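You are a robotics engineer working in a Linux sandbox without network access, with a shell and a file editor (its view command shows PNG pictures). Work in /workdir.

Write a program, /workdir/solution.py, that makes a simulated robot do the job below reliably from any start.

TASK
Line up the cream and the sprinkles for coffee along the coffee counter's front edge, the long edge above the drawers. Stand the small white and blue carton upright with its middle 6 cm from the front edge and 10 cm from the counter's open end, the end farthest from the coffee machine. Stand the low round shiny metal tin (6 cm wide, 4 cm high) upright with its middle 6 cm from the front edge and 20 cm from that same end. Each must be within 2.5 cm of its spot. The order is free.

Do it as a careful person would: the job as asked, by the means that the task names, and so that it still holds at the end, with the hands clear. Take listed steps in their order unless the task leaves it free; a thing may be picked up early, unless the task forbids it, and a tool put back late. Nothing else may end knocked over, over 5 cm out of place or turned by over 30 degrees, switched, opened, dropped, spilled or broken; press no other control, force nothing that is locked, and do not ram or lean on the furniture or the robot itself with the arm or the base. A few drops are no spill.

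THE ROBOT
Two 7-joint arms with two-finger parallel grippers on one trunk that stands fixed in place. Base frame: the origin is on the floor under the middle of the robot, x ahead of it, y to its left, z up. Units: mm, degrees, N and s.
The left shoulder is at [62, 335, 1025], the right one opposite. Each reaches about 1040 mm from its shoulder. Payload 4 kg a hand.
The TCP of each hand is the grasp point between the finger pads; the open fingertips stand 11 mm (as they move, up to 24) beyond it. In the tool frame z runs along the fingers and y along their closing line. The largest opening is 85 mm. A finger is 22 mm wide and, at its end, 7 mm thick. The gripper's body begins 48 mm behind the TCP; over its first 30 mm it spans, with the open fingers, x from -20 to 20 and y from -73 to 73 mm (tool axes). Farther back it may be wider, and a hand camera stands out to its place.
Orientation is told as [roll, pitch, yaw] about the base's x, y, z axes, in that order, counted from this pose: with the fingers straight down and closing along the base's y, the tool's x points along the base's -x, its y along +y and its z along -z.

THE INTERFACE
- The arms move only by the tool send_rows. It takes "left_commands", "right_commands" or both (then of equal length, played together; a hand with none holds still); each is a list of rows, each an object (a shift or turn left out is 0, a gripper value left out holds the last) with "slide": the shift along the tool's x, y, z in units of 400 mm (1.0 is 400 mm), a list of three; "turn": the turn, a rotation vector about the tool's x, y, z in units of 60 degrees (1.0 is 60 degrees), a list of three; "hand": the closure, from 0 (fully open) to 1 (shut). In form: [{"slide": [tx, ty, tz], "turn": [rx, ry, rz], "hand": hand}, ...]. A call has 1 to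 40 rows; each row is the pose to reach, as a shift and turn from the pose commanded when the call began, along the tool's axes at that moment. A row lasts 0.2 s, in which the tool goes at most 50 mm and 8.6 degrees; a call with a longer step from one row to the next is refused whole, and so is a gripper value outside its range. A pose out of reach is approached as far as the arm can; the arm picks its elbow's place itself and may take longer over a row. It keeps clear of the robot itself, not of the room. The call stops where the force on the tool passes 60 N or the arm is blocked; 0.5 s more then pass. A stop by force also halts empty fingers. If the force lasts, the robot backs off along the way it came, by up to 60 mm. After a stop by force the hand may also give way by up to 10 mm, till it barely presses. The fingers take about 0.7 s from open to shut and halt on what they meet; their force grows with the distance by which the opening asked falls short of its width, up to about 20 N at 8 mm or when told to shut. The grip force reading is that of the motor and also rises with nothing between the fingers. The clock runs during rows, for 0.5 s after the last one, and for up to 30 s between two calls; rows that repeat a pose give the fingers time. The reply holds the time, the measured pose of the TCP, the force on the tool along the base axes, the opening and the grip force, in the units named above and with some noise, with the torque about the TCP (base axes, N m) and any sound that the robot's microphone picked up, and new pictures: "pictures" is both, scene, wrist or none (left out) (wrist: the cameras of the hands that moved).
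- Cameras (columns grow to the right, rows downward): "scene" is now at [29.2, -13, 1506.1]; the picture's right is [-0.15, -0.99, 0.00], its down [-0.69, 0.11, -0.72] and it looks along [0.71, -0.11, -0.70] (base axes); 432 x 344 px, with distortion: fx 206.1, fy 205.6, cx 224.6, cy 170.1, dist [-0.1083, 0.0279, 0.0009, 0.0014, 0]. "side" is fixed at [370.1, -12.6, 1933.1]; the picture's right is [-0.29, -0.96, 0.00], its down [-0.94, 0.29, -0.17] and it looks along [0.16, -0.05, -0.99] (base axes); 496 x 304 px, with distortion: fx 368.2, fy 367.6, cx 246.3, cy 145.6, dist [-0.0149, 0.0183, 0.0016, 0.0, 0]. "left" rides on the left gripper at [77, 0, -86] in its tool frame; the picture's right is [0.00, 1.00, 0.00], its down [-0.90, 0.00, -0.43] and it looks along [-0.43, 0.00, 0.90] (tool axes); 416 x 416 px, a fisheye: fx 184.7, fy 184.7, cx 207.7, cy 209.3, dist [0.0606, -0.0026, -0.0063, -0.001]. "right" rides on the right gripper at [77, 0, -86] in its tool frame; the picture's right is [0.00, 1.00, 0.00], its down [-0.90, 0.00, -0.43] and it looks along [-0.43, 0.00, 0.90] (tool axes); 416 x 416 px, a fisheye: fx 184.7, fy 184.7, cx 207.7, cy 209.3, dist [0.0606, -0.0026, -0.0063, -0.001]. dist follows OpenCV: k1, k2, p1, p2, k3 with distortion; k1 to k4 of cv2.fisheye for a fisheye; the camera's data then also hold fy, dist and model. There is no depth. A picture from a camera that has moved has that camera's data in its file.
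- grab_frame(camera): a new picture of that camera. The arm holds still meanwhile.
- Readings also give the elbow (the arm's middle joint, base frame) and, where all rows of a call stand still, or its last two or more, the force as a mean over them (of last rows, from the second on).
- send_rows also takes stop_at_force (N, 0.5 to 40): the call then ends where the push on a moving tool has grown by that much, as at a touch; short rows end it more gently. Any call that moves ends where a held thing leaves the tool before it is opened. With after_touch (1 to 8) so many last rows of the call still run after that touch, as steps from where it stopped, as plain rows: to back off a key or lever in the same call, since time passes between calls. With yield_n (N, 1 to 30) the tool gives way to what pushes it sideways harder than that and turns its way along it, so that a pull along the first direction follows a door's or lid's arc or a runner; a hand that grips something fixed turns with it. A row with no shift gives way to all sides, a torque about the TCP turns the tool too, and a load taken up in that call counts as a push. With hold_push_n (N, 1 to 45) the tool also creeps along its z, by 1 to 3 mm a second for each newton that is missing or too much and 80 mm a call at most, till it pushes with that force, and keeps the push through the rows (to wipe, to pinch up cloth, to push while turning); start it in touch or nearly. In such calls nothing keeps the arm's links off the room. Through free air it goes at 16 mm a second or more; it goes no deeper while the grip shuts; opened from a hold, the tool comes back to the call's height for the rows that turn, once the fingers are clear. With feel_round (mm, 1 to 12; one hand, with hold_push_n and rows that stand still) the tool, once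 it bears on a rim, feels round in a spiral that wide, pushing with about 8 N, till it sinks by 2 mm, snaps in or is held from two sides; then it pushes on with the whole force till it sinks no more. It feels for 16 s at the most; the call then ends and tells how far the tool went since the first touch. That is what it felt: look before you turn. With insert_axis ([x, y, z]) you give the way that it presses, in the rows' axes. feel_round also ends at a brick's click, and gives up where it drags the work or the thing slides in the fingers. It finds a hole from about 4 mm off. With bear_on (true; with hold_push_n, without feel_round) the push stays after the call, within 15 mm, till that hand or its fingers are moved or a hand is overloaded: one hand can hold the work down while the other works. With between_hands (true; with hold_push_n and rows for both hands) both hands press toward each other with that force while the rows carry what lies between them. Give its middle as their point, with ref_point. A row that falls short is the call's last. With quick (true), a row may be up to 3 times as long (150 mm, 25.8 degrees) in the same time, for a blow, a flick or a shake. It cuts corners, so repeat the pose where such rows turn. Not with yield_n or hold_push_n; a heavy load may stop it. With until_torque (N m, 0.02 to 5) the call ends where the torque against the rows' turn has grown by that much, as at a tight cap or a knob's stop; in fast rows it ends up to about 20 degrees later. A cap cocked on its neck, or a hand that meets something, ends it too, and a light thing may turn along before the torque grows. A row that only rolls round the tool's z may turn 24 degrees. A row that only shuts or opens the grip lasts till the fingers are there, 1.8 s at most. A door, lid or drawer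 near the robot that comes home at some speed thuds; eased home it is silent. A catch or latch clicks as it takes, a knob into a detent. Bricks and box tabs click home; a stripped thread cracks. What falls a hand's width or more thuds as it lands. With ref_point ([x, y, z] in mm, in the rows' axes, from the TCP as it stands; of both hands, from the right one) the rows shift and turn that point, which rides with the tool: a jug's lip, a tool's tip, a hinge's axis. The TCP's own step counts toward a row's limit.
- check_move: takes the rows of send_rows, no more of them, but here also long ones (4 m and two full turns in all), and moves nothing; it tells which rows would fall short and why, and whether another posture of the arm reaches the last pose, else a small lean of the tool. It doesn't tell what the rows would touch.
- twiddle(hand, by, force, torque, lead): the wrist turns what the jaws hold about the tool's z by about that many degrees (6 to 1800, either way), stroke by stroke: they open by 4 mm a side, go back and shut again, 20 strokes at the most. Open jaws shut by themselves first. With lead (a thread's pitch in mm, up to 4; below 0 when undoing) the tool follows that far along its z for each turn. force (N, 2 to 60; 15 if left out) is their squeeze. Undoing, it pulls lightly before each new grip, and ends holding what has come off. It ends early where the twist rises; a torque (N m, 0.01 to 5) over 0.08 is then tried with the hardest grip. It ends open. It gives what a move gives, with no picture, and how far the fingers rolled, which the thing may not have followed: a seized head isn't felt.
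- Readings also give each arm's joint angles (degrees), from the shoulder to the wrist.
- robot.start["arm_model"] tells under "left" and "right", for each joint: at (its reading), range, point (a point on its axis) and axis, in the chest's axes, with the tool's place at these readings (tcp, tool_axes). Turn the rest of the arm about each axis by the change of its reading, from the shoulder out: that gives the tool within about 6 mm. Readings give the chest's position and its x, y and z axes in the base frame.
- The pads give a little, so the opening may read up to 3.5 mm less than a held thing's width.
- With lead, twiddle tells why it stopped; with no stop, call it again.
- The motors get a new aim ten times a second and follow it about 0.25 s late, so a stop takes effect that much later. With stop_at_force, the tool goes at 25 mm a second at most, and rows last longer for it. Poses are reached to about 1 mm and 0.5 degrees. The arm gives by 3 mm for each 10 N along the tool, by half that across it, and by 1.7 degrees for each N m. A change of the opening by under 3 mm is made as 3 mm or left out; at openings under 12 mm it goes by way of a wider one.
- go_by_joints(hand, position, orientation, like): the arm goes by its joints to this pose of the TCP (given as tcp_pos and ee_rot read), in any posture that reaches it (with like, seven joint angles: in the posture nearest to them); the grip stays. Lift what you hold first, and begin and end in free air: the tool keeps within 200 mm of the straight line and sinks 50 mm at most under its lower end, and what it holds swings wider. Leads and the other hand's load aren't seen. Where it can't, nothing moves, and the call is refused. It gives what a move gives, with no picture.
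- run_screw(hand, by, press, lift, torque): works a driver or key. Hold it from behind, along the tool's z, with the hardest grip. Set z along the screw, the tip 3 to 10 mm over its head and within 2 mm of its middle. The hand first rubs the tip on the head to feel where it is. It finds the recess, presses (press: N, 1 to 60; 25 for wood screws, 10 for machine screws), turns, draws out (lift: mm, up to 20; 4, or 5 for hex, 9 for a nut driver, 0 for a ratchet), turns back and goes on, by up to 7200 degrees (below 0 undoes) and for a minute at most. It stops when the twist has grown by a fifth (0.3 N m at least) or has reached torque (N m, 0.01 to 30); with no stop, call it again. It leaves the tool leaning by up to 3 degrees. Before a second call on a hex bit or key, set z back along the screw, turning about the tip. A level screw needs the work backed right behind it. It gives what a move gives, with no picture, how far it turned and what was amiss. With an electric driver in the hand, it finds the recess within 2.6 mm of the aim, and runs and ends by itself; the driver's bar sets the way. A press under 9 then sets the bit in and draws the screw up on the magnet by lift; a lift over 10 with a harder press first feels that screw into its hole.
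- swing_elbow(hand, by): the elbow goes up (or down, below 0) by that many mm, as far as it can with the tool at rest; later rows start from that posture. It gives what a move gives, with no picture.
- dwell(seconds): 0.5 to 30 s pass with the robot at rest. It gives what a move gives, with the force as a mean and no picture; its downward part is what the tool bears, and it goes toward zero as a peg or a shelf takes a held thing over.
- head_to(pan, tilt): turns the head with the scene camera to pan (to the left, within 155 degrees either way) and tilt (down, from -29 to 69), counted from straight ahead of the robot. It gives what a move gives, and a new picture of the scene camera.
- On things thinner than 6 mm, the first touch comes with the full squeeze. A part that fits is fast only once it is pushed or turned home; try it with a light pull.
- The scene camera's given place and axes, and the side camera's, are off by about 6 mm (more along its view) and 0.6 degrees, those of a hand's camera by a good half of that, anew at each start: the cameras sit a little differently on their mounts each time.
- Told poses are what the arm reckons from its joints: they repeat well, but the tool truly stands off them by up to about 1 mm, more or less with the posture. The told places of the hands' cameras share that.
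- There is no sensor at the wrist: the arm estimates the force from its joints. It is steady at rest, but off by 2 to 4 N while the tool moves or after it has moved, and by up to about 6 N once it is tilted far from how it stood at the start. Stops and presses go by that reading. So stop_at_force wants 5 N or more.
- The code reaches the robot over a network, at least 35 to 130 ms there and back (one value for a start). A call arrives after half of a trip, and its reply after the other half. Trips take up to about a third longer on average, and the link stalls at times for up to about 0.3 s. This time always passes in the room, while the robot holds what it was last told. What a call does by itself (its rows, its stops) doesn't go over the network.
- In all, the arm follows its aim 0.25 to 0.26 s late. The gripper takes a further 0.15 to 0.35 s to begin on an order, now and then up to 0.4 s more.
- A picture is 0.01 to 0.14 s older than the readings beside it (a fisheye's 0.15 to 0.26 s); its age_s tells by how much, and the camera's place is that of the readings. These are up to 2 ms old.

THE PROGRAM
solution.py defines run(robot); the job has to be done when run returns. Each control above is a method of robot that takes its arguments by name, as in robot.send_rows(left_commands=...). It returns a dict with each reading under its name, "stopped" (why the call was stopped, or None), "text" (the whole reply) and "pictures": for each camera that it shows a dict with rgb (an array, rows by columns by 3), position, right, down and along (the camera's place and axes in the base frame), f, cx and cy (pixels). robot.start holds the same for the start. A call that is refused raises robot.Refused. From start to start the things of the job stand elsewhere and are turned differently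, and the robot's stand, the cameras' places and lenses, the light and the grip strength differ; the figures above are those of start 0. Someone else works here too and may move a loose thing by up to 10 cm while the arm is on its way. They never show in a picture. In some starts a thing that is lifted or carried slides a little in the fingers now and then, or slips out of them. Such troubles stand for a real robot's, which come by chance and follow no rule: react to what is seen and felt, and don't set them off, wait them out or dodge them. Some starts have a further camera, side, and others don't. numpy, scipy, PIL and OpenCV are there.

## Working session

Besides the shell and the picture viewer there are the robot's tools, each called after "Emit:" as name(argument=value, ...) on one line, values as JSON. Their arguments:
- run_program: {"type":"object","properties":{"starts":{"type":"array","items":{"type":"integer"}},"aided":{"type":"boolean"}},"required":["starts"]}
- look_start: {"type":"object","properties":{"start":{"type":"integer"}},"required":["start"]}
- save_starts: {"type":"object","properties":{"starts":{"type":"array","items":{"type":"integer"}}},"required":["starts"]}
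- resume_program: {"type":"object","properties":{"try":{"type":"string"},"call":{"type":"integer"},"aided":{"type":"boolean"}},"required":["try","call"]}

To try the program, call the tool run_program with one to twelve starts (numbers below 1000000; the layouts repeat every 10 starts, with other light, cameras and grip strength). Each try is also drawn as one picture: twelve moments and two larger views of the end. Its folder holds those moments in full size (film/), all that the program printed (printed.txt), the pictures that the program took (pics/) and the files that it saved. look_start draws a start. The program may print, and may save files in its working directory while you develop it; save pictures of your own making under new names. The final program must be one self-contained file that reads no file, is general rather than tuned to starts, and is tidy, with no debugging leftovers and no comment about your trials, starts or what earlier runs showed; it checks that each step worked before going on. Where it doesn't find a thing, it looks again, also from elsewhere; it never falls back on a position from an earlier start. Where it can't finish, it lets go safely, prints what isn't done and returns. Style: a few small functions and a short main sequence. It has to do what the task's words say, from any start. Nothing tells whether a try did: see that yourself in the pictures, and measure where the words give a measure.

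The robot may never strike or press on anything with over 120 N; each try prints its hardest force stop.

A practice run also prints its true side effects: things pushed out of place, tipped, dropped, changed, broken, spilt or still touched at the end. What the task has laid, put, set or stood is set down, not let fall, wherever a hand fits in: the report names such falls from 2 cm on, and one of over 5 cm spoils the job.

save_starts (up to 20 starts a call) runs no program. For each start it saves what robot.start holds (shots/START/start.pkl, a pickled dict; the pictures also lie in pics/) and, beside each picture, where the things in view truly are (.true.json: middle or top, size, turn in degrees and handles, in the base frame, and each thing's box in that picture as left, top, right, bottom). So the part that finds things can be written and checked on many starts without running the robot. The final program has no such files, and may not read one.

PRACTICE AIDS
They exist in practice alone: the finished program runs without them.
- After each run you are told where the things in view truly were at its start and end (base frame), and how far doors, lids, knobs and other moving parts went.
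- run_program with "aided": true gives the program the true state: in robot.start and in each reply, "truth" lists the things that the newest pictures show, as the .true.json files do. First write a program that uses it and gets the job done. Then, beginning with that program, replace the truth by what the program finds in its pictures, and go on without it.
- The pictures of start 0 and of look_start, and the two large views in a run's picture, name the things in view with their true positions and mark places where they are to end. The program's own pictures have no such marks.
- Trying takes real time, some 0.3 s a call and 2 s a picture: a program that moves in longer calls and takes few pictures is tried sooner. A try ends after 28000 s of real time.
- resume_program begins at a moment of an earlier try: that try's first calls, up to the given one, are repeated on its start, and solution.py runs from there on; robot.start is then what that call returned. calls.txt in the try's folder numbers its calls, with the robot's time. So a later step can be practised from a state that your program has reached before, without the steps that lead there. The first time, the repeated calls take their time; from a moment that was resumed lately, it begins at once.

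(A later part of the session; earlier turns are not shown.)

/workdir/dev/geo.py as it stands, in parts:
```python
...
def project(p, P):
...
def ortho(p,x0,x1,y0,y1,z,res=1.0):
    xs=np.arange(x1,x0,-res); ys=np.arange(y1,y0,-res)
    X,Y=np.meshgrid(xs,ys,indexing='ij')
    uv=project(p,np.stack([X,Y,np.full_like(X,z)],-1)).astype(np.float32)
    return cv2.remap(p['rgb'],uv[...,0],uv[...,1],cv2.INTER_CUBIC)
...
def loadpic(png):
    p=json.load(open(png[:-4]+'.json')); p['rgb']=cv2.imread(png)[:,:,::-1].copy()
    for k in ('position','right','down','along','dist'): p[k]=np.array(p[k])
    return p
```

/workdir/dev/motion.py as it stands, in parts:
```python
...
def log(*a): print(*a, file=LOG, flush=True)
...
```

Emit:
run_program(starts=[0,1,2,3,4,5,7,8,9,16,20,21], aided=true)

```text
start 0: the program ran to its end; ended at 76 s after 55 calls; force stops 0; side effects: none; picture: runs/005_start0/film.png
truly, at the start (base frame, mm): double cream carton middle [626.0, -12.0, 986.0], turned -17.0 degrees; coffee counter top [550.0, -100.0, 920.0], turned 0.0 degrees; sprinkles tin middle [800.0, 150.0, 941.0], turned 0.0 degrees; lid middle [626.0, -12.0, 1051.0], turned -17.0 degrees; coffee cup middle [609.0, 181.0, 970.0], turned 60.0 degrees; coffee cup middle [597.0, 256.0, 970.0], turned 20.0 degrees; round tray middle [565.0, 190.0, 930.0], turned 0.0 degrees
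truly, at the end (base frame, mm): double cream carton middle [461.0, -260.0, 986.0], turned -90.0 degrees; coffee counter top [550.0, -100.0, 920.0], turned 0.0 degrees; sprinkles tin middle [460.0, -160.0, 941.0], turned -53.0 degrees; lid middle [461.0, -260.0, 1051.0], turned -90.0 degrees; tissue wad middle [849.0, -186.0, 1005.0]; coffee cup middle [608.0, 181.0, 970.0], turned 62.0 degrees; tissue box middle [855.0, -200.0, 952.0], turned 2.0 degrees
truly, parts that move: coffee machine long key slides from 0 (shut) to 3 (open) mm: -0 at the start, -0 to -0 on the way, -0 at the end; coffee machine espresso key slides from 0 (shut) to 3 (open) mm: -0 at the start, -0 to -0 on the way, -0 at the end; coffee machine power key slides from 0 (shut) to 3 (open) mm: -0 at the start, -0 to -0 on the way, -0 at the end; cup unit top drawer slides from 0 (shut) to 450 (open) mm: 0 at the start, 0 to 0 on the way, 0 at the end
SLIDE double cream carton [-0.  0. -7.] 0 55.2
double cream carton err [1. 0.] tilt 0
MOVED LATE sprinkles tin [800.0, 150.0, 941.0] [726.0, 203.0, 941.0]
sprinkles tin err [0. 0.] tilt 0

start 1: the program ran to its end; ended at 72 s after 55 calls; force stops 0; side effects: none; picture: runs/005_start1/film.png
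truly, at the start (base frame, mm): double cream carton middle [687.0, -58.0, 986.0], turned 32.0 degrees; coffee counter top [600.0, -50.0, 920.0], turned 0.0 degrees; sprinkles tin middle [850.0, 200.0, 941.0], turned 0.0 degrees; coffee cup middle [659.0, 231.0, 970.0], turned 60.0 degrees; round tray middle [615.0, 240.0, 930.0], turned 0.0 degrees; coffee cup middle [647.0, 306.0, 970.0], turned 20.0 degrees; lid middle [687.0, -58.0, 1051.0], turned 32.0 degrees; coffee machine long key middle [726.0, 483.0, 1182.0], slid to -0.0 (shut 0.0, open 3.0)
truly, at the end (base frame, mm): double cream carton middle [511.0, -210.0, 986.0], turned 1.0 degrees; coffee counter top [600.0, -50.0, 920.0], turned 0.0 degrees; sprinkles tin middle [510.0, -111.0, 941.0], turned -61.0 degrees; lid middle [511.0, -210.0, 1051.0], turned 1.0 degrees; tissue wad middle [899.0, -136.0, 1005.0]; coffee cup middle [659.0, 231.0, 970.0], turned 60.0 degrees; tissue box middle [905.0, -150.0, 952.0], turned 2.0 degrees
truly, parts that move: coffee machine long key slides from 0 (shut) to 3 (open) mm: -0 at the start, -0 to -0 on the way, -0 at the end; coffee machine espresso key slides from 0 (shut) to 3 (open) mm: -0 at the start, -0 to -0 on the way, -0 at the end; cup unit top drawer slides from 0 (shut) to 450 (open) mm: 0 at the start, 0 to 0 on the way, 0 at the end
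double cream carton err [1. 0.] tilt 0
MOVED LATE sprinkles tin [850.0, 200.0, 941.0] [901.0, 157.0, 941.0]
sprinkles tin err [ 0. -1.] tilt 0

start 2: the program ran to its end; ended at 77 s after 55 calls; force stops 0; side effects: none; picture: runs/005_start2/film.png
truly, at the start (base frame, mm): double cream carton middle [629.0, 61.0, 986.0], turned 85.0 degrees; coffee counter top [500.0, 0.0, 920.0], turned 0.0 degrees; sprinkles tin middle [750.0, 250.0, 941.0], turned 0.0 degrees; coffee cup middle [559.0, 281.0, 970.0], turned 60.0 degrees; lid middle [629.0, 61.0, 1051.0], turned 85.0 degrees; round tray middle [515.0, 290.0, 930.0], turned 0.0 degrees; coffee cup middle [547.0, 356.0, 970.0], turned 20.0 degrees; tissue wad middle [799.0, -86.0, 1005.0]; tissue box middle [805.0, -100.0, 952.0], turned 2.0 degrees
truly, at the end (base frame, mm): double cream carton middle [410.0, -161.0, 986.0], turned 90.0 degrees; coffee counter top [500.0, 0.0, 920.0], turned 0.0 degrees; sprinkles tin middle [410.0, -61.0, 941.0], turned -51.0 degrees; lid middle [410.0, -161.0, 1051.0], turned 90.0 degrees; tissue wad middle [799.0, -86.0, 1005.0]; coffee cup middle [559.0, 281.0, 970.0], turned 60.0 degrees; tissue box middle [805.0, -100.0, 952.0], turned 2.0 degrees
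truly, parts that move: coffee machine long key slides from 0 (shut) to 3 (open) mm: -0 at the start, -0 to -0 on the way, -0 at the end; coffee machine espresso key slides from 0 (shut) to 3 (open) mm: -0 at the start, -0 to -0 on the way, -0 at the end; coffee machine power key slides from 0 (shut) to 3 (open) mm: -0 at the start, -0 to -0 on the way, -0 at the end; cup unit top drawer slides from 0 (shut) to 450 (open) mm: 0 at the start, 0 to 0 on the way, 0 at the end
SLIDE double cream carton [ -0.  -1. -35.] 0 54.7
SLIDE double cream carton [ -1.  -0. -35.] 0 54.7
double cream carton err [ 0. -1.] tilt 0
MOVED LATE sprinkles tin [750.0, 250.0, 941.0] [819.0, 252.0, 941.0]
sprinkles tin err [ 0. -1.] tilt 0

start 3: the program ran to its end; ended at 74 s after 52 calls; force stops 0; side effects: none; picture: runs/005_start3/film.png
truly, at the start (base frame, mm): double cream carton middle [618.0, -89.0, 986.0], turned 120.0 degrees; coffee counter top [550.0, -100.0, 920.0], turned 0.0 degrees; sprinkles tin middle [800.0, 150.0, 941.0], turned 0.0 degrees; coffee cup middle [609.0, 181.0, 970.0], turned 60.0 degrees; lid middle [618.0, -89.0, 1051.0], turned 120.0 degrees; round tray middle [565.0, 190.0, 930.0], turned 0.0 degrees; coffee cup middle [597.0, 256.0, 970.0], turned 20.0 degrees
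truly, at the end (base frame, mm): double cream carton middle [461.0, -260.0, 986.0], turned 90.0 degrees; coffee counter top [550.0, -100.0, 920.0], turned 0.0 degrees; sprinkles tin middle [461.0, -160.0, 941.0], turned -60.0 degrees; lid middle [461.0, -260.0, 1051.0], turned 90.0 degrees; tissue wad middle [849.0, -186.0, 1005.0]; coffee cup middle [609.0, 181.0, 970.0], turned 60.0 degrees; tissue box middle [855.0, -200.0, 952.0], turned 2.0 degrees
truly, parts that move: coffee machine long key slides from 0 (shut) to 3 (open) mm: -0 at the start, -0 to -0 on the way, -0 at the end; coffee machine espresso key slides from 0 (shut) to 3 (open) mm: -0 at the start, -0 to -0 on the way, -0 at the end; coffee machine power key slides from 0 (shut) to 3 (open) mm: -0 at the start, -0 to -0 on the way, -0 at the end; cup unit top drawer slides from 0 (shut) to 450 (open) mm: 0 at the start, 0 to 0 on the way, 0 at the end
double cream carton err [1. 0.] tilt 0
sprinkles tin err [1. 0.] tilt 0

start 4: the program ran to its end; ended at 89 s after 70 calls; force stops 0; side effects: none; picture: runs/005_start4/film.png
truly, at the start (base frame, mm): double cream carton middle [675.0, -70.0, 986.0], turned -175.0 degrees; coffee counter top [600.0, -50.0, 920.0], turned 0.0 degrees; sprinkles tin middle [850.0, 200.0, 941.0], turned 0.0 degrees; coffee cup middle [659.0, 231.0, 970.0], turned 60.0 degrees; round tray middle [615.0, 240.0, 930.0], turned 0.0 degrees; lid middle [675.0, -70.0, 1051.0], turned -176.0 degrees; coffee cup middle [647.0, 306.0, 970.0], turned 20.0 degrees
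truly, at the end (base frame, mm): double cream carton middle [511.0, -210.0, 986.0], turned 179.0 degrees; coffee counter top [600.0, -50.0, 920.0], turned 0.0 degrees; sprinkles tin middle [509.0, -110.0, 941.0], turned -123.0 degrees; lid middle [511.0, -210.0, 1051.0], turned 179.0 degrees; tissue wad middle [899.0, -136.0, 1005.0]; coffee cup middle [659.0, 231.0, 970.0], turned 60.0 degrees; tissue box middle [905.0, -150.0, 952.0], turned 2.0 degrees
truly, parts that move: coffee machine long key slides from 0 (shut) to 3 (open) mm: -0 at the start, -0 to -0 on the way, -0 at the end; coffee machine espresso key slides from 0 (shut) to 3 (open) mm: -0 at the start, -0 to -0 on the way, -0 at the end; cup unit top drawer slides from 0 (shut) to 450 (open) mm: 0 at the start, 0 to 0 on the way, 0 at the end
double cream carton err [1. 0.] tilt 0
MOVED LATE sprinkles tin [850.0, 200.0, 941.0] [824.0, 259.0, 941.0]
SLIDE sprinkles tin [ 40.  50. -38.] 0 9.9
LOST stopped in row 21 (left hand): the held thing left the tool; the commanded pose is now the measured one 9.9
sprinkles tin err [40. 51.] tilt 0
SLIDE sprinkles tin [-0.  0. -4.] 1 60.8
sprinkles tin err [-1.  0.] tilt 0

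start 5: the program ran to its end; ended at 74 s after 55 calls; force stops 0; side effects: none; picture: runs/005_start5/film.png
truly, at the start (base frame, mm): double cream carton middle [644.0, -82.0, 986.0], turned 177.0 degrees; coffee counter top [550.0, -50.0, 920.0], turned 0.0 degrees; sprinkles tin middle [800.0, 200.0, 941.0], turned 0.0 degrees; coffee cup middle [609.0, 231.0, 970.0], turned 60.0 degrees; round tray middle [565.0, 240.0, 930.0], turned 0.0 degrees; coffee cup middle [597.0, 306.0, 970.0], turned 20.0 degrees; lid middle [644.0, -82.0, 1051.0], turned 177.0 degrees; coffee machine long key middle [676.0, 483.0, 1182.0], slid to -0.0 (shut 0.0, open 3.0)
truly, at the end (base frame, mm): double cream carton middle [460.0, -210.0, 986.0], turned -180.0 degrees; coffee counter top [550.0, -50.0, 920.0], turned 0.0 degrees; sprinkles tin middle [460.0, -110.0, 941.0], turned -62.0 degrees; lid middle [460.0, -210.0, 1051.0], turned -180.0 degrees; tissue wad middle [849.0, -136.0, 1005.0]; coffee cup middle [609.0, 231.0, 970.0], turned 60.0 degrees; tissue box middle [855.0, -150.0, 952.0], turned 2.0 degrees
truly, parts that move: coffee machine long key slides from 0 (shut) to 3 (open) mm: -0 at the start, -0 to -0 on the way, -0 at the end; coffee machine espresso key slides from 0 (shut) to 3 (open) mm: -0 at the start, -0 to -0 on the way, -0 at the end; coffee machine power key slides from 0 (shut) to 3 (open) mm: -0 at the start, -0 to -0 on the way, -0 at the end; cup unit top drawer slides from 0 (shut) to 450 (open) mm: 0 at the start, 0 to 0 on the way, 0 at the end
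double cream carton err [0. 0.] tilt 0
MOVED LATE sprinkles tin [800.0, 200.0, 941.0] [836.0, 122.0, 941.0]
sprinkles tin err [0. 0.] tilt 0

start 7: the program ran to its end; ended at 74 s after 52 calls; force stops 0; side effects: none; picture: runs/005_start7/film.png
truly, at the start (base frame, mm): double cream carton middle [691.0, -34.0, 986.0], turned 91.0 degrees; coffee counter top [600.0, -100.0, 920.0], turned 0.0 degrees; sprinkles tin middle [850.0, 150.0, 941.0], turned 0.0 degrees; coffee cup middle [659.0, 181.0, 970.0], turned 60.0 degrees; round tray middle [615.0, 190.0, 930.0], turned 0.0 degrees; coffee cup middle [647.0, 256.0, 970.0], turned 20.0 degrees; lid middle [691.0, -34.0, 1051.0], turned 91.0 degrees
truly, at the end (base frame, mm): double cream carton middle [510.0, -260.0, 986.0], turned 90.0 degrees; coffee counter top [600.0, -100.0, 920.0], turned 0.0 degrees; sprinkles tin middle [509.0, -160.0, 941.0], turned -59.0 degrees; lid middle [510.0, -260.0, 1051.0], turned 90.0 degrees; tissue wad middle [899.0, -186.0, 1005.0]; coffee cup middle [659.0, 181.0, 970.0], turned 60.0 degrees; tissue box middle [905.0, -200.0, 952.0], turned 2.0 degrees
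truly, parts that move: coffee machine long key slides from 0 (shut) to 3 (open) mm: -0 at the start, -0 to -0 on the way, -0 at the end; coffee machine espresso key slides from 0 (shut) to 3 (open) mm: -0 at the start, -0 to -0 on the way, -0 at the end; coffee machine power key slides from 0 (shut) to 3 (open) mm: -0 at the start, -0 to -0 on the way, -0 at the end; cup unit top drawer slides from 0 (shut) to 450 (open) mm: 0 at the start, 0 to 0 on the way, 0 at the end
double cream carton err [0. 0.] tilt 0
sprinkles tin err [-1.  0.] tilt 0

start 8: the program ran to its end; ended at 72 s after 52 calls; force stops 0; side effects: none; picture: runs/005_start8/film.png
truly, at the start (base frame, mm): double cream carton middle [593.0, -52.0, 986.0], turned -82.0 degrees; coffee counter top [500.0, -100.0, 920.0], turned 0.0 degrees; sprinkles tin middle [750.0, 150.0, 941.0], turned 0.0 degrees; lid middle [593.0, -52.0, 1051.0], turned -82.0 degrees; coffee cup middle [559.0, 181.0, 970.0], turned 60.0 degrees; coffee cup middle [547.0, 256.0, 970.0], turned 20.0 degrees; round tray middle [515.0, 190.0, 930.0], turned 0.0 degrees; tissue wad middle [799.0, -186.0, 1005.0]; coffee machine long key middle [626.0, 433.0, 1182.0], slid to -0.0 (shut 0.0, open 3.0); cup unit top drawer middle [589.0, -90.0, 761.0], slid to 0.0 (shut 0.0, open 450.0); tissue box middle [805.0, -200.0, 952.0], turned 2.0 degrees
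truly, at the end (base frame, mm): double cream carton middle [411.0, -259.0, 986.0], turned -90.0 degrees; coffee counter top [500.0, -100.0, 920.0], turned 0.0 degrees; sprinkles tin middle [409.0, -159.0, 941.0], turned -65.0 degrees; lid middle [411.0, -259.0, 1051.0], turned -90.0 degrees; tissue wad middle [799.0, -186.0, 1005.0]; coffee cup middle [559.0, 181.0, 970.0], turned 60.0 degrees; tissue box middle [805.0, -200.0, 952.0], turned 2.0 degrees
truly, parts that move: coffee machine long key slides from 0 (shut) to 3 (open) mm: -0 at the start, -0 to -0 on the way, -0 at the end; cup unit top drawer slides from 0 (shut) to 450 (open) mm: 0 at the start, 0 to 0 on the way, 0 at the end; coffee machine espresso key slides from 0 (shut) to 3 (open) mm: -0 at the start, -0 to -0 on the way, -0 at the end; coffee machine power key slides from 0 (shut) to 3 (open) mm: -0 at the start, -0 to -0 on the way, -0 at the end
SLIDE double cream carton [ 1.  1. -5.] 0 55.2
double cream carton err [1. 1.] tilt 0
sprinkles tin err [-1.  1.] tilt 0

start 9: the program ran to its end; ended at 75 s after 55 calls; force stops 0; side effects: none; picture: runs/005_start9/film.png
truly, at the start (base frame, mm): double cream carton middle [620.0, 64.0, 986.0], turned 121.0 degrees; coffee counter top [550.0, 0.0, 920.0], turned 0.0 degrees; sprinkles tin middle [800.0, 250.0, 941.0], turned 0.0 degrees; lid middle [620.0, 64.0, 1051.0], turned 121.0 degrees; coffee cup middle [609.0, 281.0, 970.0], turned 60.0 degrees; round tray middle [565.0, 290.0, 930.0], turned 0.0 degrees; coffee cup middle [597.0, 356.0, 970.0], turned 20.0 degrees
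truly, at the end (base frame, mm): double cream carton middle [461.0, -160.0, 986.0], turned 89.0 degrees; coffee counter top [550.0, 0.0, 920.0], turned 0.0 degrees; sprinkles tin middle [460.0, -60.0, 941.0], turned -61.0 degrees; lid middle [461.0, -160.0, 1051.0], turned 89.0 degrees; tissue wad middle [849.0, -86.0, 1005.0]; coffee cup middle [609.0, 281.0, 970.0], turned 60.0 degrees; tissue box middle [855.0, -100.0, 952.0], turned 2.0 degrees
truly, parts that move: coffee machine long key slides from 0 (shut) to 3 (open) mm: -0 at the start, -0 to -0 on the way, -0 at the end; coffee machine espresso key slides from 0 (shut) to 3 (open) mm: -0 at the start, -0 to -0 on the way, -0 at the end; coffee machine power key slides from 0 (shut) to 3 (open) mm: -0 at the start, -0 to -0 on the way, -0 at the end; cup unit top drawer slides from 0 (shut) to 450 (open) mm: 0 at the start, 0 to 0 on the way, 0 at the end
double cream carton err [1. 0.] tilt 0
MOVED LATE sprinkles tin [800.0, 250.0, 941.0] [793.0, 290.0, 941.0]
sprinkles tin err [0. 0.] tilt 0

start 16: the program ran to its end; ended at 76 s after 51 calls; force stops 0; side effects: cream carton tipped; picture: runs/005_start16/film.png
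truly, at the start (base frame, mm): double cream carton middle [731.0, -42.0, 986.0], turned -116.0 degrees; coffee counter top [600.0, -50.0, 920.0], turned 0.0 degrees; sprinkles tin middle [850.0, 200.0, 941.0], turned 0.0 degrees; coffee cup middle [659.0, 231.0, 970.0], turned 60.0 degrees; round tray middle [615.0, 240.0, 930.0], turned 0.0 degrees; coffee cup middle [647.0, 306.0, 970.0], turned 20.0 degrees; lid middle [731.0, -42.0, 1051.0], turned -117.0 degrees
truly, at the end (base frame, mm): double cream carton middle [597.0, -145.0, 948.0], turned 29.0 degrees; coffee counter top [600.0, -50.0, 920.0], turned 0.0 degrees; sprinkles tin middle [510.0, -109.0, 941.0], turned -51.0 degrees; lid middle [539.0, -172.0, 947.0], turned 29.0 degrees; tissue wad middle [899.0, -136.0, 1005.0]; coffee cup middle [659.0, 231.0, 970.0], turned 60.0 degrees; tissue box middle [905.0, -150.0, 952.0], turned 2.0 degrees
truly, parts that move: coffee machine long key slides from 0 (shut) to 3 (open) mm: -0 at the start, -0 to -0 on the way, -0 at the end; coffee machine espresso key slides from 0 (shut) to 3 (open) mm: -0 at the start, -0 to -0 on the way, -0 at the end; coffee machine power key slides from 0 (shut) to 3 (open) mm: -0 at the start, -0 to -0 on the way, -0 at the end; cup unit top drawer slides from 0 (shut) to 450 (open) mm: 0 at the start, 0 to 0 on the way, 0 at the end
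SLIDE double cream carton [ 27.  19. -73.] 91 0.0
LOST stopped in row 9 (right hand): the held thing left the tool; the commanded pose is now the measured one 0.0
double cream carton err [87. 65.] tilt 91
SLIDE sprinkles tin [ -1.   0. -14.] 1 61.6
SLIDE sprinkles tin [ -1.   0. -13.] 1 61.6
SLIDE sprinkles tin [ -1.   2. -17.] 1 60.8
sprinkles tin err [0. 1.] tilt 0

start 20: the program ran to its end; ended at 72 s after 52 calls; force stops 0; side effects: none; picture: runs/005_start20/film.png
truly, at the start (base frame, mm): double cream carton middle [626.0, -12.0, 986.0], turned -17.0 degrees; coffee counter top [550.0, -100.0, 920.0], turned 0.0 degrees; sprinkles tin middle [800.0, 150.0, 941.0], turned 0.0 degrees; lid middle [626.0, -12.0, 1051.0], turned -17.0 degrees; coffee cup middle [609.0, 181.0, 970.0], turned 60.0 degrees; round tray middle [565.0, 190.0, 930.0], turned 0.0 degrees; coffee cup middle [597.0, 256.0, 970.0], turned 20.0 degrees
truly, at the end (base frame, mm): double cream carton middle [461.0, -260.0, 986.0], turned -90.0 degrees; coffee counter top [550.0, -100.0, 920.0], turned 0.0 degrees; sprinkles tin middle [460.0, -161.0, 941.0], turned -60.0 degrees; lid middle [461.0, -260.0, 1051.0], turned -90.0 degrees; tissue wad middle [849.0, -186.0, 1005.0]; coffee cup middle [609.0, 181.0, 970.0], turned 60.0 degrees; tissue box middle [855.0, -200.0, 952.0], turned 2.0 degrees
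truly, parts that move: coffee machine long key slides from 0 (shut) to 3 (open) mm: -0 at the start, -0 to -0 on the way, -0 at the end; coffee machine espresso key slides from 0 (shut) to 3 (open) mm: -0 at the start, -0 to -0 on the way, -0 at the end; coffee machine power key slides from 0 (shut) to 3 (open) mm: -0 at the start, -0 to -0 on the way, -0 at the end; cup unit top drawer slides from 0 (shut) to 450 (open) mm: 0 at the start, 0 to 0 on the way, 0 at the end
double cream carton err [1. 0.] tilt 0
sprinkles tin err [ 0. -1.] tilt 0

start 21: the program ran to its end; ended at 74 s after 52 calls; force stops 0; side effects: none; picture: runs/005_start21/film.png
truly, at the start (base frame, mm): double cream carton middle [687.0, -58.0, 986.0], turned 32.0 degrees; coffee counter top [600.0, -50.0, 920.0], turned 0.0 degrees; sprinkles tin middle [850.0, 200.0, 941.0], turned 0.0 degrees; coffee cup middle [659.0, 231.0, 970.0], turned 60.0 degrees; round tray middle [615.0, 240.0, 930.0], turned 0.0 degrees; coffee cup middle [647.0, 306.0, 970.0], turned 20.0 degrees; lid middle [687.0, -58.0, 1051.0], turned 32.0 degrees; coffee machine long key middle [726.0, 483.0, 1182.0], slid to -0.0 (shut 0.0, open 3.0)
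truly, at the end (base frame, mm): double cream carton middle [511.0, -210.0, 986.0], turned 0.0 degrees; coffee counter top [600.0, -50.0, 920.0], turned 0.0 degrees; sprinkles tin middle [510.0, -111.0, 941.0], turned -60.0 degrees; lid middle [511.0, -210.0, 1051.0], turned 0.0 degrees; tissue wad middle [899.0, -136.0, 1005.0]; coffee cup middle [659.0, 231.0, 970.0], turned 60.0 degrees; tissue box middle [905.0, -150.0, 952.0], turned 2.0 degrees
truly, parts that move: coffee machine long key slides from 0 (shut) to 3 (open) mm: -0 at the start, -0 to -0 on the way, -0 at the end; coffee machine espresso key slides from 0 (shut) to 3 (open) mm: -0 at the start, -0 to -0 on the way, -0 at the end; coffee machine power key slides from 0 (shut) to 3 (open) mm: -0 at the start, -0 to -0 on the way, -0 at the end; cup unit top drawer slides from 0 (shut) to 450 (open) mm: 0 at the start, 0 to 0 on the way, 0 at the end
double cream carton err [1. 0.] tilt 0
sprinkles tin err [ 0. -1.] tilt 0
```

```bash
cd /workdir; ls runs/005_start16 runs/005_start16/film; sed -n 1,32p runs/005_start16/log.txt | cut -c1-200; echo; grep -A12 "right grip 1" runs/005_start2/log.txt | cut -c1-200
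```

```text
runs/005_start16:
calls.txt
film
film.png
log.txt
pics
printed.txt
solution.py
truths.jsonl

runs/005_start16/film:
00_0s.png
01_7s.png
02_19s.png
03_26s.png
04_32s.png
05_38s.png
06_51s.png
07_56s.png
08_62s.png
09_68s.png
10_74s.png
11_76s.png
left to [ 400  350 1200] err [ 0.  -0.2  0.4] j [-49.2, 9.2, -56.1, 72.2, 7.8, 102.4, 175.2] el [95.0, 382.8, 1441.0] w 85.2 F [-0.9, -1.8, 0.4] t 2.7
right to [ 400 -300 1180] err [-0.1 -0.3  0. ] j [4.8, 4.1, 0.2, 77.7, -0.2, 98.2, 175.3] el [90.0, -333.0, 1444.1] w 85.2 F [-1.3, 0.5, 0.2] t 4.5
right to [ 400 -150 1180] err [-0.2 -0.5  0.3] j [20.2, 10.6, -10.0, 70.2, 2.1, 99.5, 150.4] el [134.0, -308.9, 1439.0] w 85.2 F [0.7, -1.3, -0.3] t 6.7
right to [ 540 -200 1180] err [ 0.3 -0.3 -1.1] j [13.0, 28.3, -4.8, 44.7, 2.6, 107.3, 163.7] el [255.0, -291.0, 1396.0] w 85.2 F [-0.5, -1.2, -0.6] t 8.3
right joints [ 550 -170 1170] [-0.1  0.3  0.6] [28.0, 10.7, 5.5, 76.9, 8.8, 69.4, -24.3] 19.4 None
right to [ 560  -20 1170] err [ 0.7 -1.1 -1. ] j [34.1, 20.8, -1.4, 63.3, 7.5, 72.0, -16.2] el [187.0, -251.0, 1418.0] w 85.2 F [0.0, -0.4, -1.9] t 21.6
plan 64.0 35
right to [ 723.  -57. 1131.] err [-0.2  0.2  0.2] j [4.8, 44.0, -18.9, 37.6, -13.0, 75.9, 49.0] el [349.9, -312.0, 1329.0] w 85.2 F [0.0, -1.7, 1.0] t 23.8
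right to [ 727.  -50. 1073.] err [-0.   1.3 -0.7] j [4.6, 44.5, -19.1, 47.2, -13.0, 66.2, 51.0] el [353.1, -312.1, 1326.0] w 85.2 F [0.6, -1.4, 1.0] t 25.9
right to [ 731.  -42. 1016.] err [ 0.1 -0.7  0.9] j [3.8, 46.5, -20.0, 54.3, -13.6, 57.7, 54.0] el [363.1, -316.2, 1316.0] w 85.2 F [0.0, -1.4, 2.3] t 28.1
right grip 1 55.2 30.9
   TRUTH double cream carton ([730.0, -41.0, 1020.0], -116.0, 0)
right to [ 731.  -42. 1051.] err [-0.5  0.2 -0.1] j [4.5, 45.7, -19.7, 49.4, -13.1, 63.1, 52.2] el [359.0, -312.0, 1320.0] w 55.2 F [-0.7, -1.8, -2.4] t 31.6
STOP right stopped in row 9 (right hand): the held thing left the tool; the commanded pose is now the measured one
   TRUTH double cream carton ([597.0, -145.0, 948.0], 28.0, 91)
right to [ 510. -210. 1051.] err [59.7 46.4  0.2] j [19.9, 10.1, 1.8, 105.3, 0.7, 29.5, -1.4] el [131.1, -310.0, 1439.0] w 0.0 F [1.0, -1.6, -1.0] t 34.0
   TRUTH double cream carton ([597.0, -145.0, 948.0], 29.0, 91)
right grip 0 85.2 0.1
right to [ 553. -169. 1166.] err [-0.2 -0.7 -0.1] j [19.8, 3.7, 1.5, 91.0, 0.9, 50.2, -1.3] el [86.9, -326.0, 1444.8] w 85.2 F [-0.3, -0.7, -1.2] t 37.6
right to [ 480 -480 1170] err [-0.5  0.4 -1.5] j [-7.1, 11.2, 20.4, 72.8, -8.6, 87.5, 26.3] el [142.1, -345.8, 1437.2] w 85.2 F [-0.6, -1.4, -1.1] t 39.9
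left joints [ 500  200 1170] [ 0.4 -0.3  0.1] [13.2, 6.6, -9.3, 80.2, 8.9, 75.0, -22.9] 50.6 None
left to [ 600   50 1170] err [0.1 1.6 1.3] j [28.5, 26.3, -10.5, 55.2, 19.7, 78.6, -37.9] el [225.0, 245.8, 1403.0] w 85.2 F [0.7, -0.8, 0.6] t 53.0
plan 0 35
left to [ 833.  200. 1063.] err [-0.7 -1.6  0.4] j [9.1, 45.0, -9.0, 46.6, 17.2, 55.4, -19.1] el [354.1, 289.0, 1323.0] w 85.2 F [1.9, -0.3, 0.8] t 56.0
left to [ 841.  200. 1005.] err [ 1.  -0.1 -1.5] j [8.9, 47.7, -7.9, 52.0, 17.8, 47.4, -20.7] el [368.0, 287.0, 1308.2] w 85.2 F [0.3, 0.0, 1.6] t 58.1
left to [850. 200. 948.] err [0.7 0.8 0.1] j [8.9, 50.8, -6.8, 56.2, 18.5, 39.6, -21.9] el [382.9, 285.0, 1291.0] w 85.2 F [1.1, 0.4, 2.2] t 59.6
   TRUTH sprinkles tin ([850.0, 201.0, 941.0], 0.0, 0)
left grip 1 61.2 31.1
   TRUTH sprinkles tin ([849.0, 200.0, 963.0], 1.0, 1)
left to [850. 200. 983.] err [-0.2 -0.4  0.5] j [9.1, 49.3, -7.1, 52.6, 17.7, 44.7, -21.1] el [375.9, 285.0, 1299.9] w 61.6 F [1.3, -0.2, -0.2] t 63.0
   TRUTH sprinkles tin ([769.0, 22.0, 961.0], -27.0, 1)
left to [770.  20. 983.] err [-0.1  0.8 -1.3] j [12.0, 46.8, -21.1, 60.5, 16.4, 40.4, -1.3] el [360.1, 272.1, 1313.9] w 61.6 F [0.6, 0.0, 0.7] t 65.4

right grip 1 55.2 27.7
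   TRUTH double cream carton ([628.0, 60.0, 987.0], 85.0, 0)
right to [ 629.   61. 1051.] err [-0.5 -0.3  1.1] j [45.2, 41.5, 7.1, 49.8, 13.6, 71.3, -48.0] el [260.9, -135.1, 1339.0] w 54.7 F [0.8, 0.0, 2.2] t 30.0
   TRUTH double cream carton ([410.0, -160.0, 987.0], 90.0, 0)
right to [ 410. -160. 1051.] err [1.1 0.5 1.1] j [44.3, -2.3, 6.8, 113.3, 19.7, 50.4, -47.6] el [51.9, -345.1, 1444.8] w 54.7 F [2.4, 2.2, 3.1] t 33.2
STOP right stopped in row 2 (right hand): the force on the tool changed by as much as was asked; the commanded pose now lies on the row's line, as far along as the tool got
   TRUTH double cream carton ([410.0, -161.0, 987.0], 90.0, 0)
right to [ 410. -160. 1010.] err [ 0.4 -0.5 42.1] j [44.2, -2.4, 6.7, 113.3, 19.6, 50.4, -47.5] el [52.0, -346.0, 1444.8] w 54.7 F [0.6, 0.0, 1.5] t 34.4
   TRUTH double cream carton ([410.0, -161.0, 986.0], 90.0, 0)
right grip 0 85.2 0.0
right to [ 399. -160. 1169.] err [-1.  -0.8 -0.1] j [44.3, -6.6, 5.1, 95.2, 16.4, 72.2, -41.6] el [29.2, -367.1, 1443.2] w 85.2 F [0.4, 0.4, 0.6] t 37.4
right to [ 480 -480 1170] err [ 1.   1.3 -0.8] j [12.4, 13.4, 47.4, 73.0, -15.5, 89.3, 32.9] el [161.0, -315.1, 1433.1] w 85.2 F [-0.4, 0.5, 1.1] t 40.6
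left joints [ 500  200 1170] [ 0.1  0.  -0.2] [13.1, 6.6, -9.4, 80.2, 8.9, 75.0, -23.0] 51.3 None
```

View /workdir/runs/005_start16/film.png

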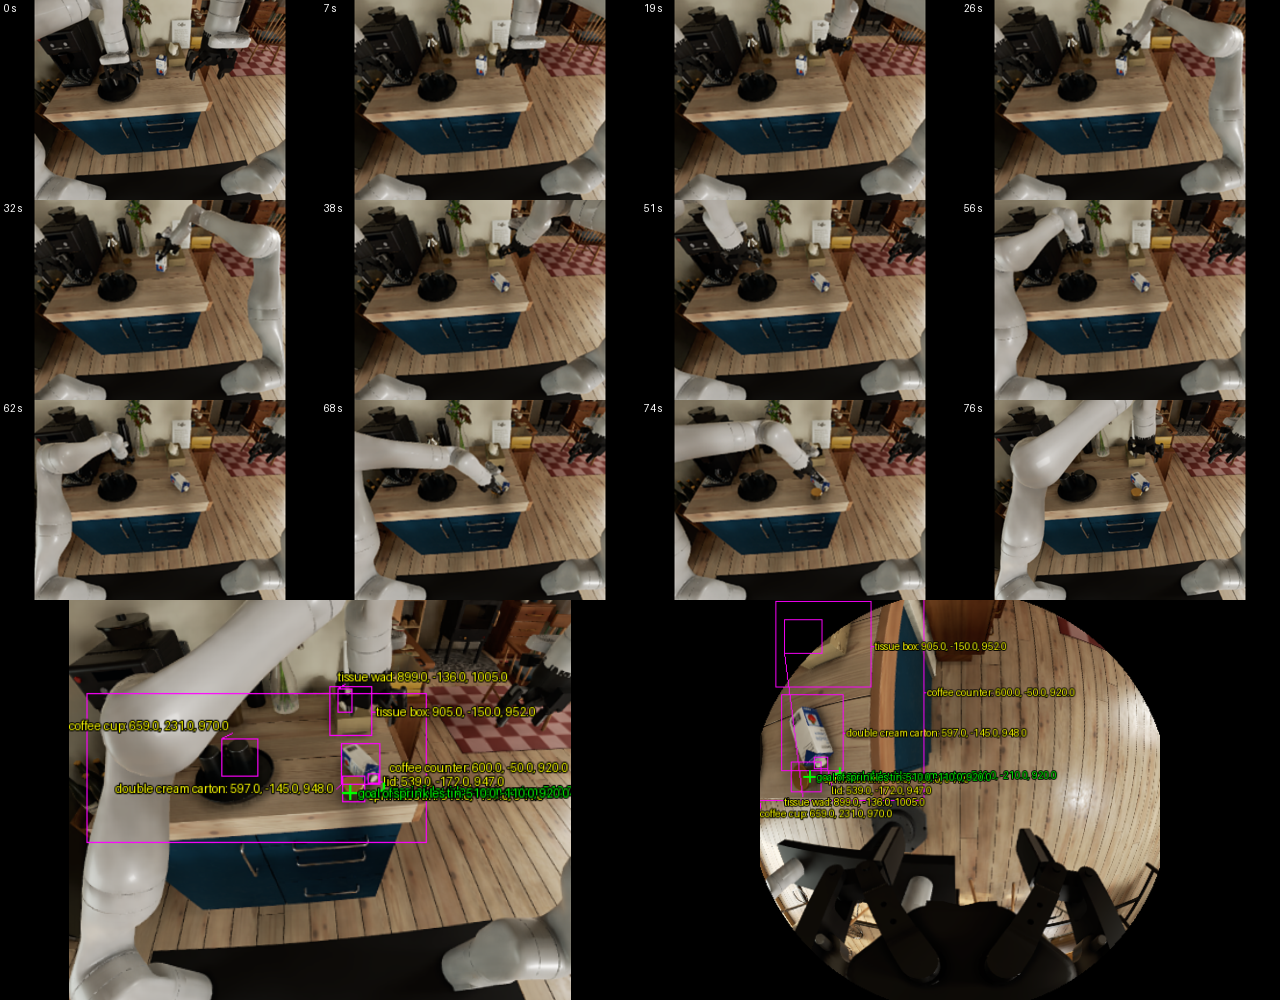

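```bash
cd /workdir && cat >> dev/geo.py <<'E'
def runpics(run):
    """pictures of an aided run with the truth at each"""
    out=[]
    tr=[json.loads(l) for l in open(f'/workdir/runs/{run}/truths.jsonl')]
    fs=sorted(glob.glob(f'/workdir/runs/{run}/pics/*.png'))
    fs=[f for f in fs if not f.split('/')[-1].startswith('000')]
    known={t['name']:t for t in tr[0]['truth']}
    for f,t in zip(fs,tr[1:]):
        p=loadpic(f); p['name']=f.split('/')[-1][:-4]
        assert np.allclose(list(t['pics'].values())[0],p['position'],atol=0.2),(f,t['pics'])
        known=dict(known); known.update({x['name']:x for x in t['truth']})
        p['truth']=known; p['inview']=[x['name'] for x in t['truth']]; out.append(p)
    return out
def grid(ims,cols,name='m_a.png',scale=1):
    ims=[np.ascontiguousarray(i if i.ndim==3 else np.dstack([i]*3)) for i in ims]
    while len(ims)%cols: ims.append(np.zeros_like(ims[0]))
    g=np.vstack([np.hstack(ims[i:i+cols]) for i in range(0,len(ims),cols)])[:,:,::-1]
    if scale!=1: g=cv2.resize(g,None,fx=scale,fy=scale,interpolation=cv2.INTER_AREA)
    cv2.imwrite('/workdir/dev/'+name,g)
RUNS5=[f'005_start{s}' for s in (0,1,2,3,4,5,7,8,9,16,20,21)]
E
cat > dev/t2.py <<'E'
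from geo import *
ims=[]
for r in RUNS5:
    P=runpics(r)
    L=[p for p in P if 'left' in p['name']]
    ims.append(L[3]['rgb'][:330,20:400])
    if r==RUNS5[0]: print([p['name'] for p in P])
grid(ims,4)
E
cd dev && python3 t2.py
```

```text
['003_right', '006_right', '008_right', '011_right', '013_right', '015_right', '018_right', '020_right', '023_right', '026_right', '029_right', '032_right', '036_left', '038_left', '040_left', '043_left', '046_left', '048_left', '050_left', '054_left', '057_left', '060_left', '063_left', '065_left']
```

View /workdir/dev/m_a.png

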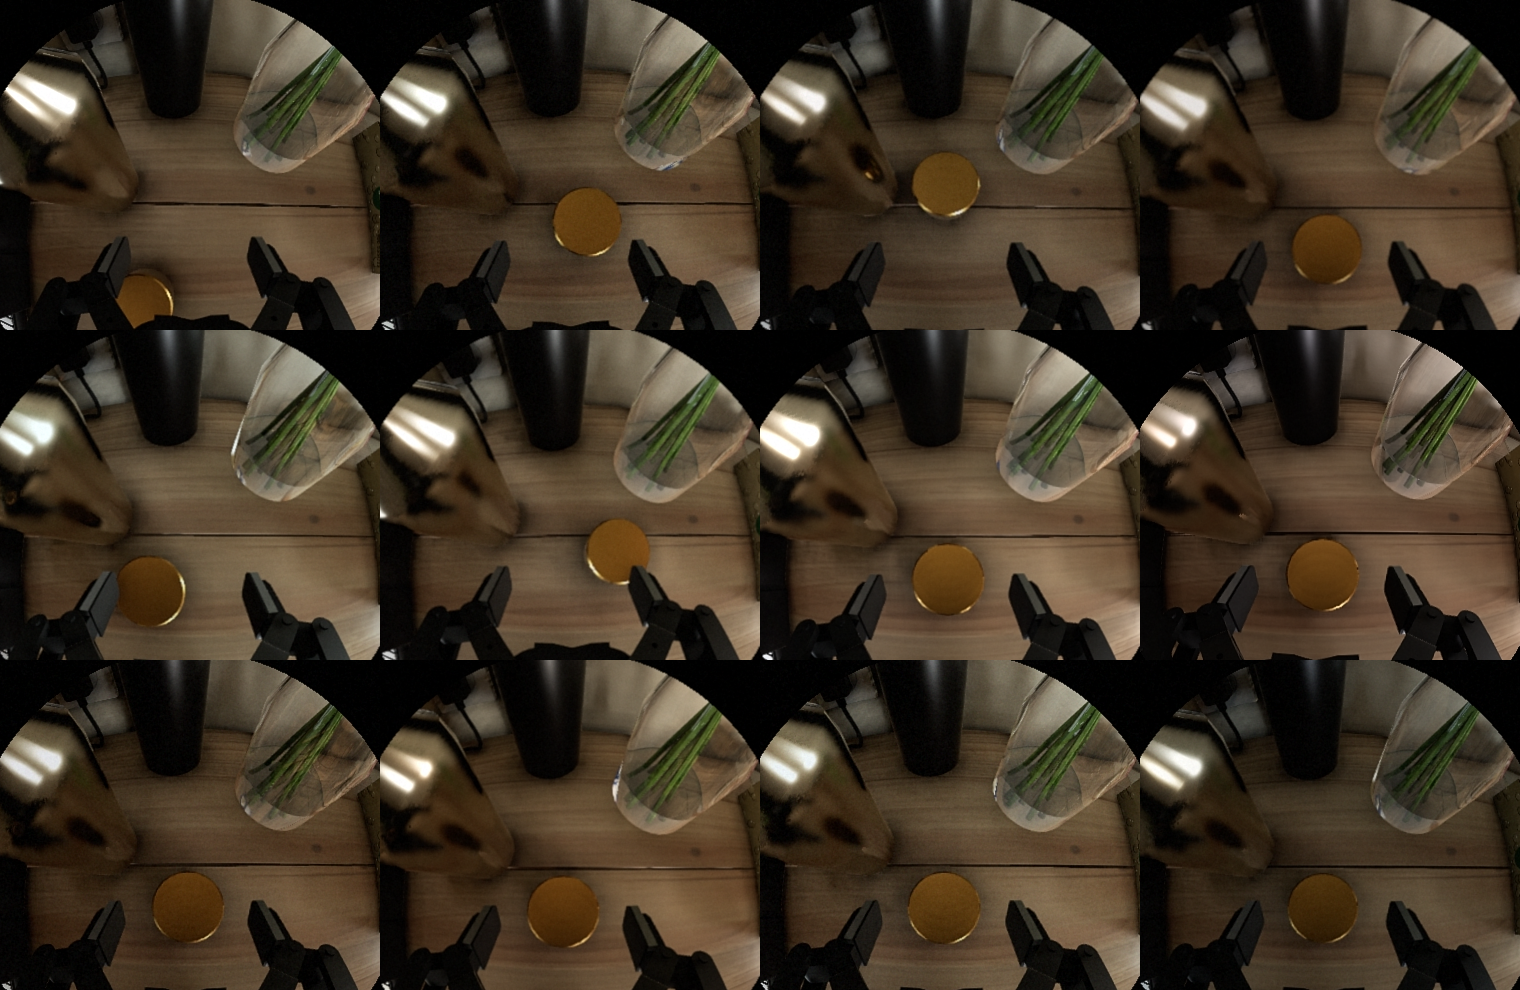

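```bash
cd /workdir && cat > dev/t3.py <<'E'
from geo import *
ims=[]
def feats(p):
    rgb=cv2.GaussianBlur(p['rgb'].astype(np.float32),(0,0),1.0)
    lg=np.log(rgb+4)
    top=np.array(p['truth']['coffee counter']['top'])
    X,Y=np.meshgrid(np.arange(0,250,5.),np.arange(-100,200,5.))
    uv=project(p,np.stack([top[0]+X,top[1]+Y,np.full_like(X,920)],-1)).astype(np.float32)
    wood=np.median(cv2.remap(lg,uv[...,0],uv[...,1],cv2.INTER_LINEAR).reshape(-1,3),0)
    d=lg-wood
    return d.mean(-1), (d[...,0]+d[...,1])/2-d[...,2], d[...,0]-d[...,1]
def cm(a,s): return cv2.applyColorMap(np.clip(128+a/s*127,0,255).astype(np.uint8),cv2.COLORMAP_JET)[:,:,::-1]
for r,i in (('005_start0',1),('005_start4',2),('005_start8',1),('005_start21',2)):
    P=runpics(r)
    p=[p for p in P if 'left' in p['name']][i]
    l,y,rg=feats(p)
    ims+=[x[:290] for x in (p['rgb'],cm(l,1.2),cm(y,0.6),cm(rg,0.25))]
grid(ims,4)
E
cd dev && python3 t3.py
```

```text
(no output)
```

View /workdir/dev/m_a.png

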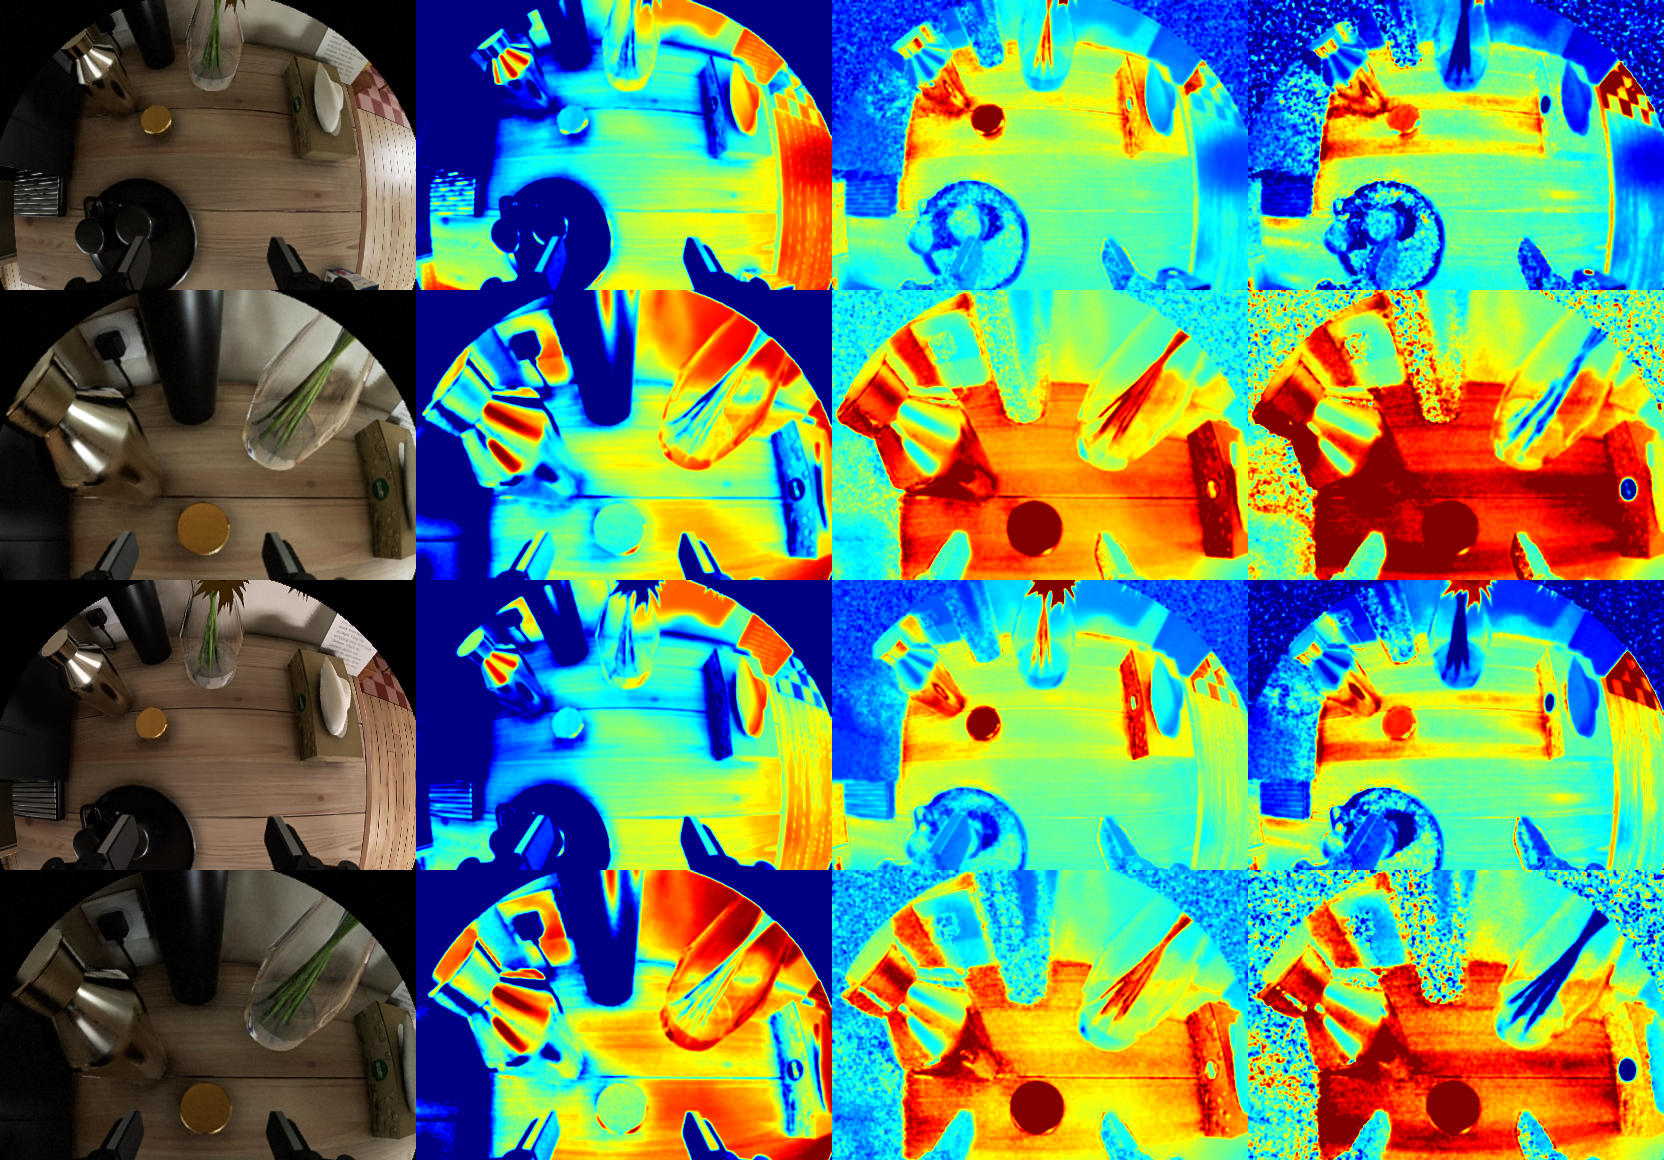

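```bash
cd /workdir && cat > dev/t4.py <<'E'
from geo import *
ims=[]
def crop(p,c,half):
    uv=project(p,c); d=np.linalg.norm(np.array(c)-p['position']); h=int(half/d*185)
    im=cv2.getRectSubPix(p['rgb'],(2*h,2*h),tuple(map(float,uv)))
    return np.clip(cv2.resize(im,(300,300),interpolation=cv2.INTER_CUBIC)*1.3,0,255).astype(np.uint8)
P=runpics('005_start16')
for p in P:
    t=p['truth']['double cream carton']
    if t['tilt']>45 and len(ims)<5 and p['name'][:3] not in ('026',) and 'double cream carton' in p['inview']: ims.append(crop(p,t['centre'],110))
for r in ('005_start0','005_start1','005_start2','005_start3','005_start4'):
    p=runpics(r)[-2]; ims.append(crop(p,p['truth']['double cream carton']['centre'],100))
for r in ('005_start0','005_start1','005_start2','005_start3','005_start4'):
    p=runpics(r)[3]; c=np.array(p['truth']['double cream carton']['centre'])
    ims.append(ortho(p,c[0]-75,c[0]+75,c[1]-75,c[1]+75,1045,0.5))
grid(ims,5)
E
cd dev && python3 t4.py
```

```text
(no output)
```

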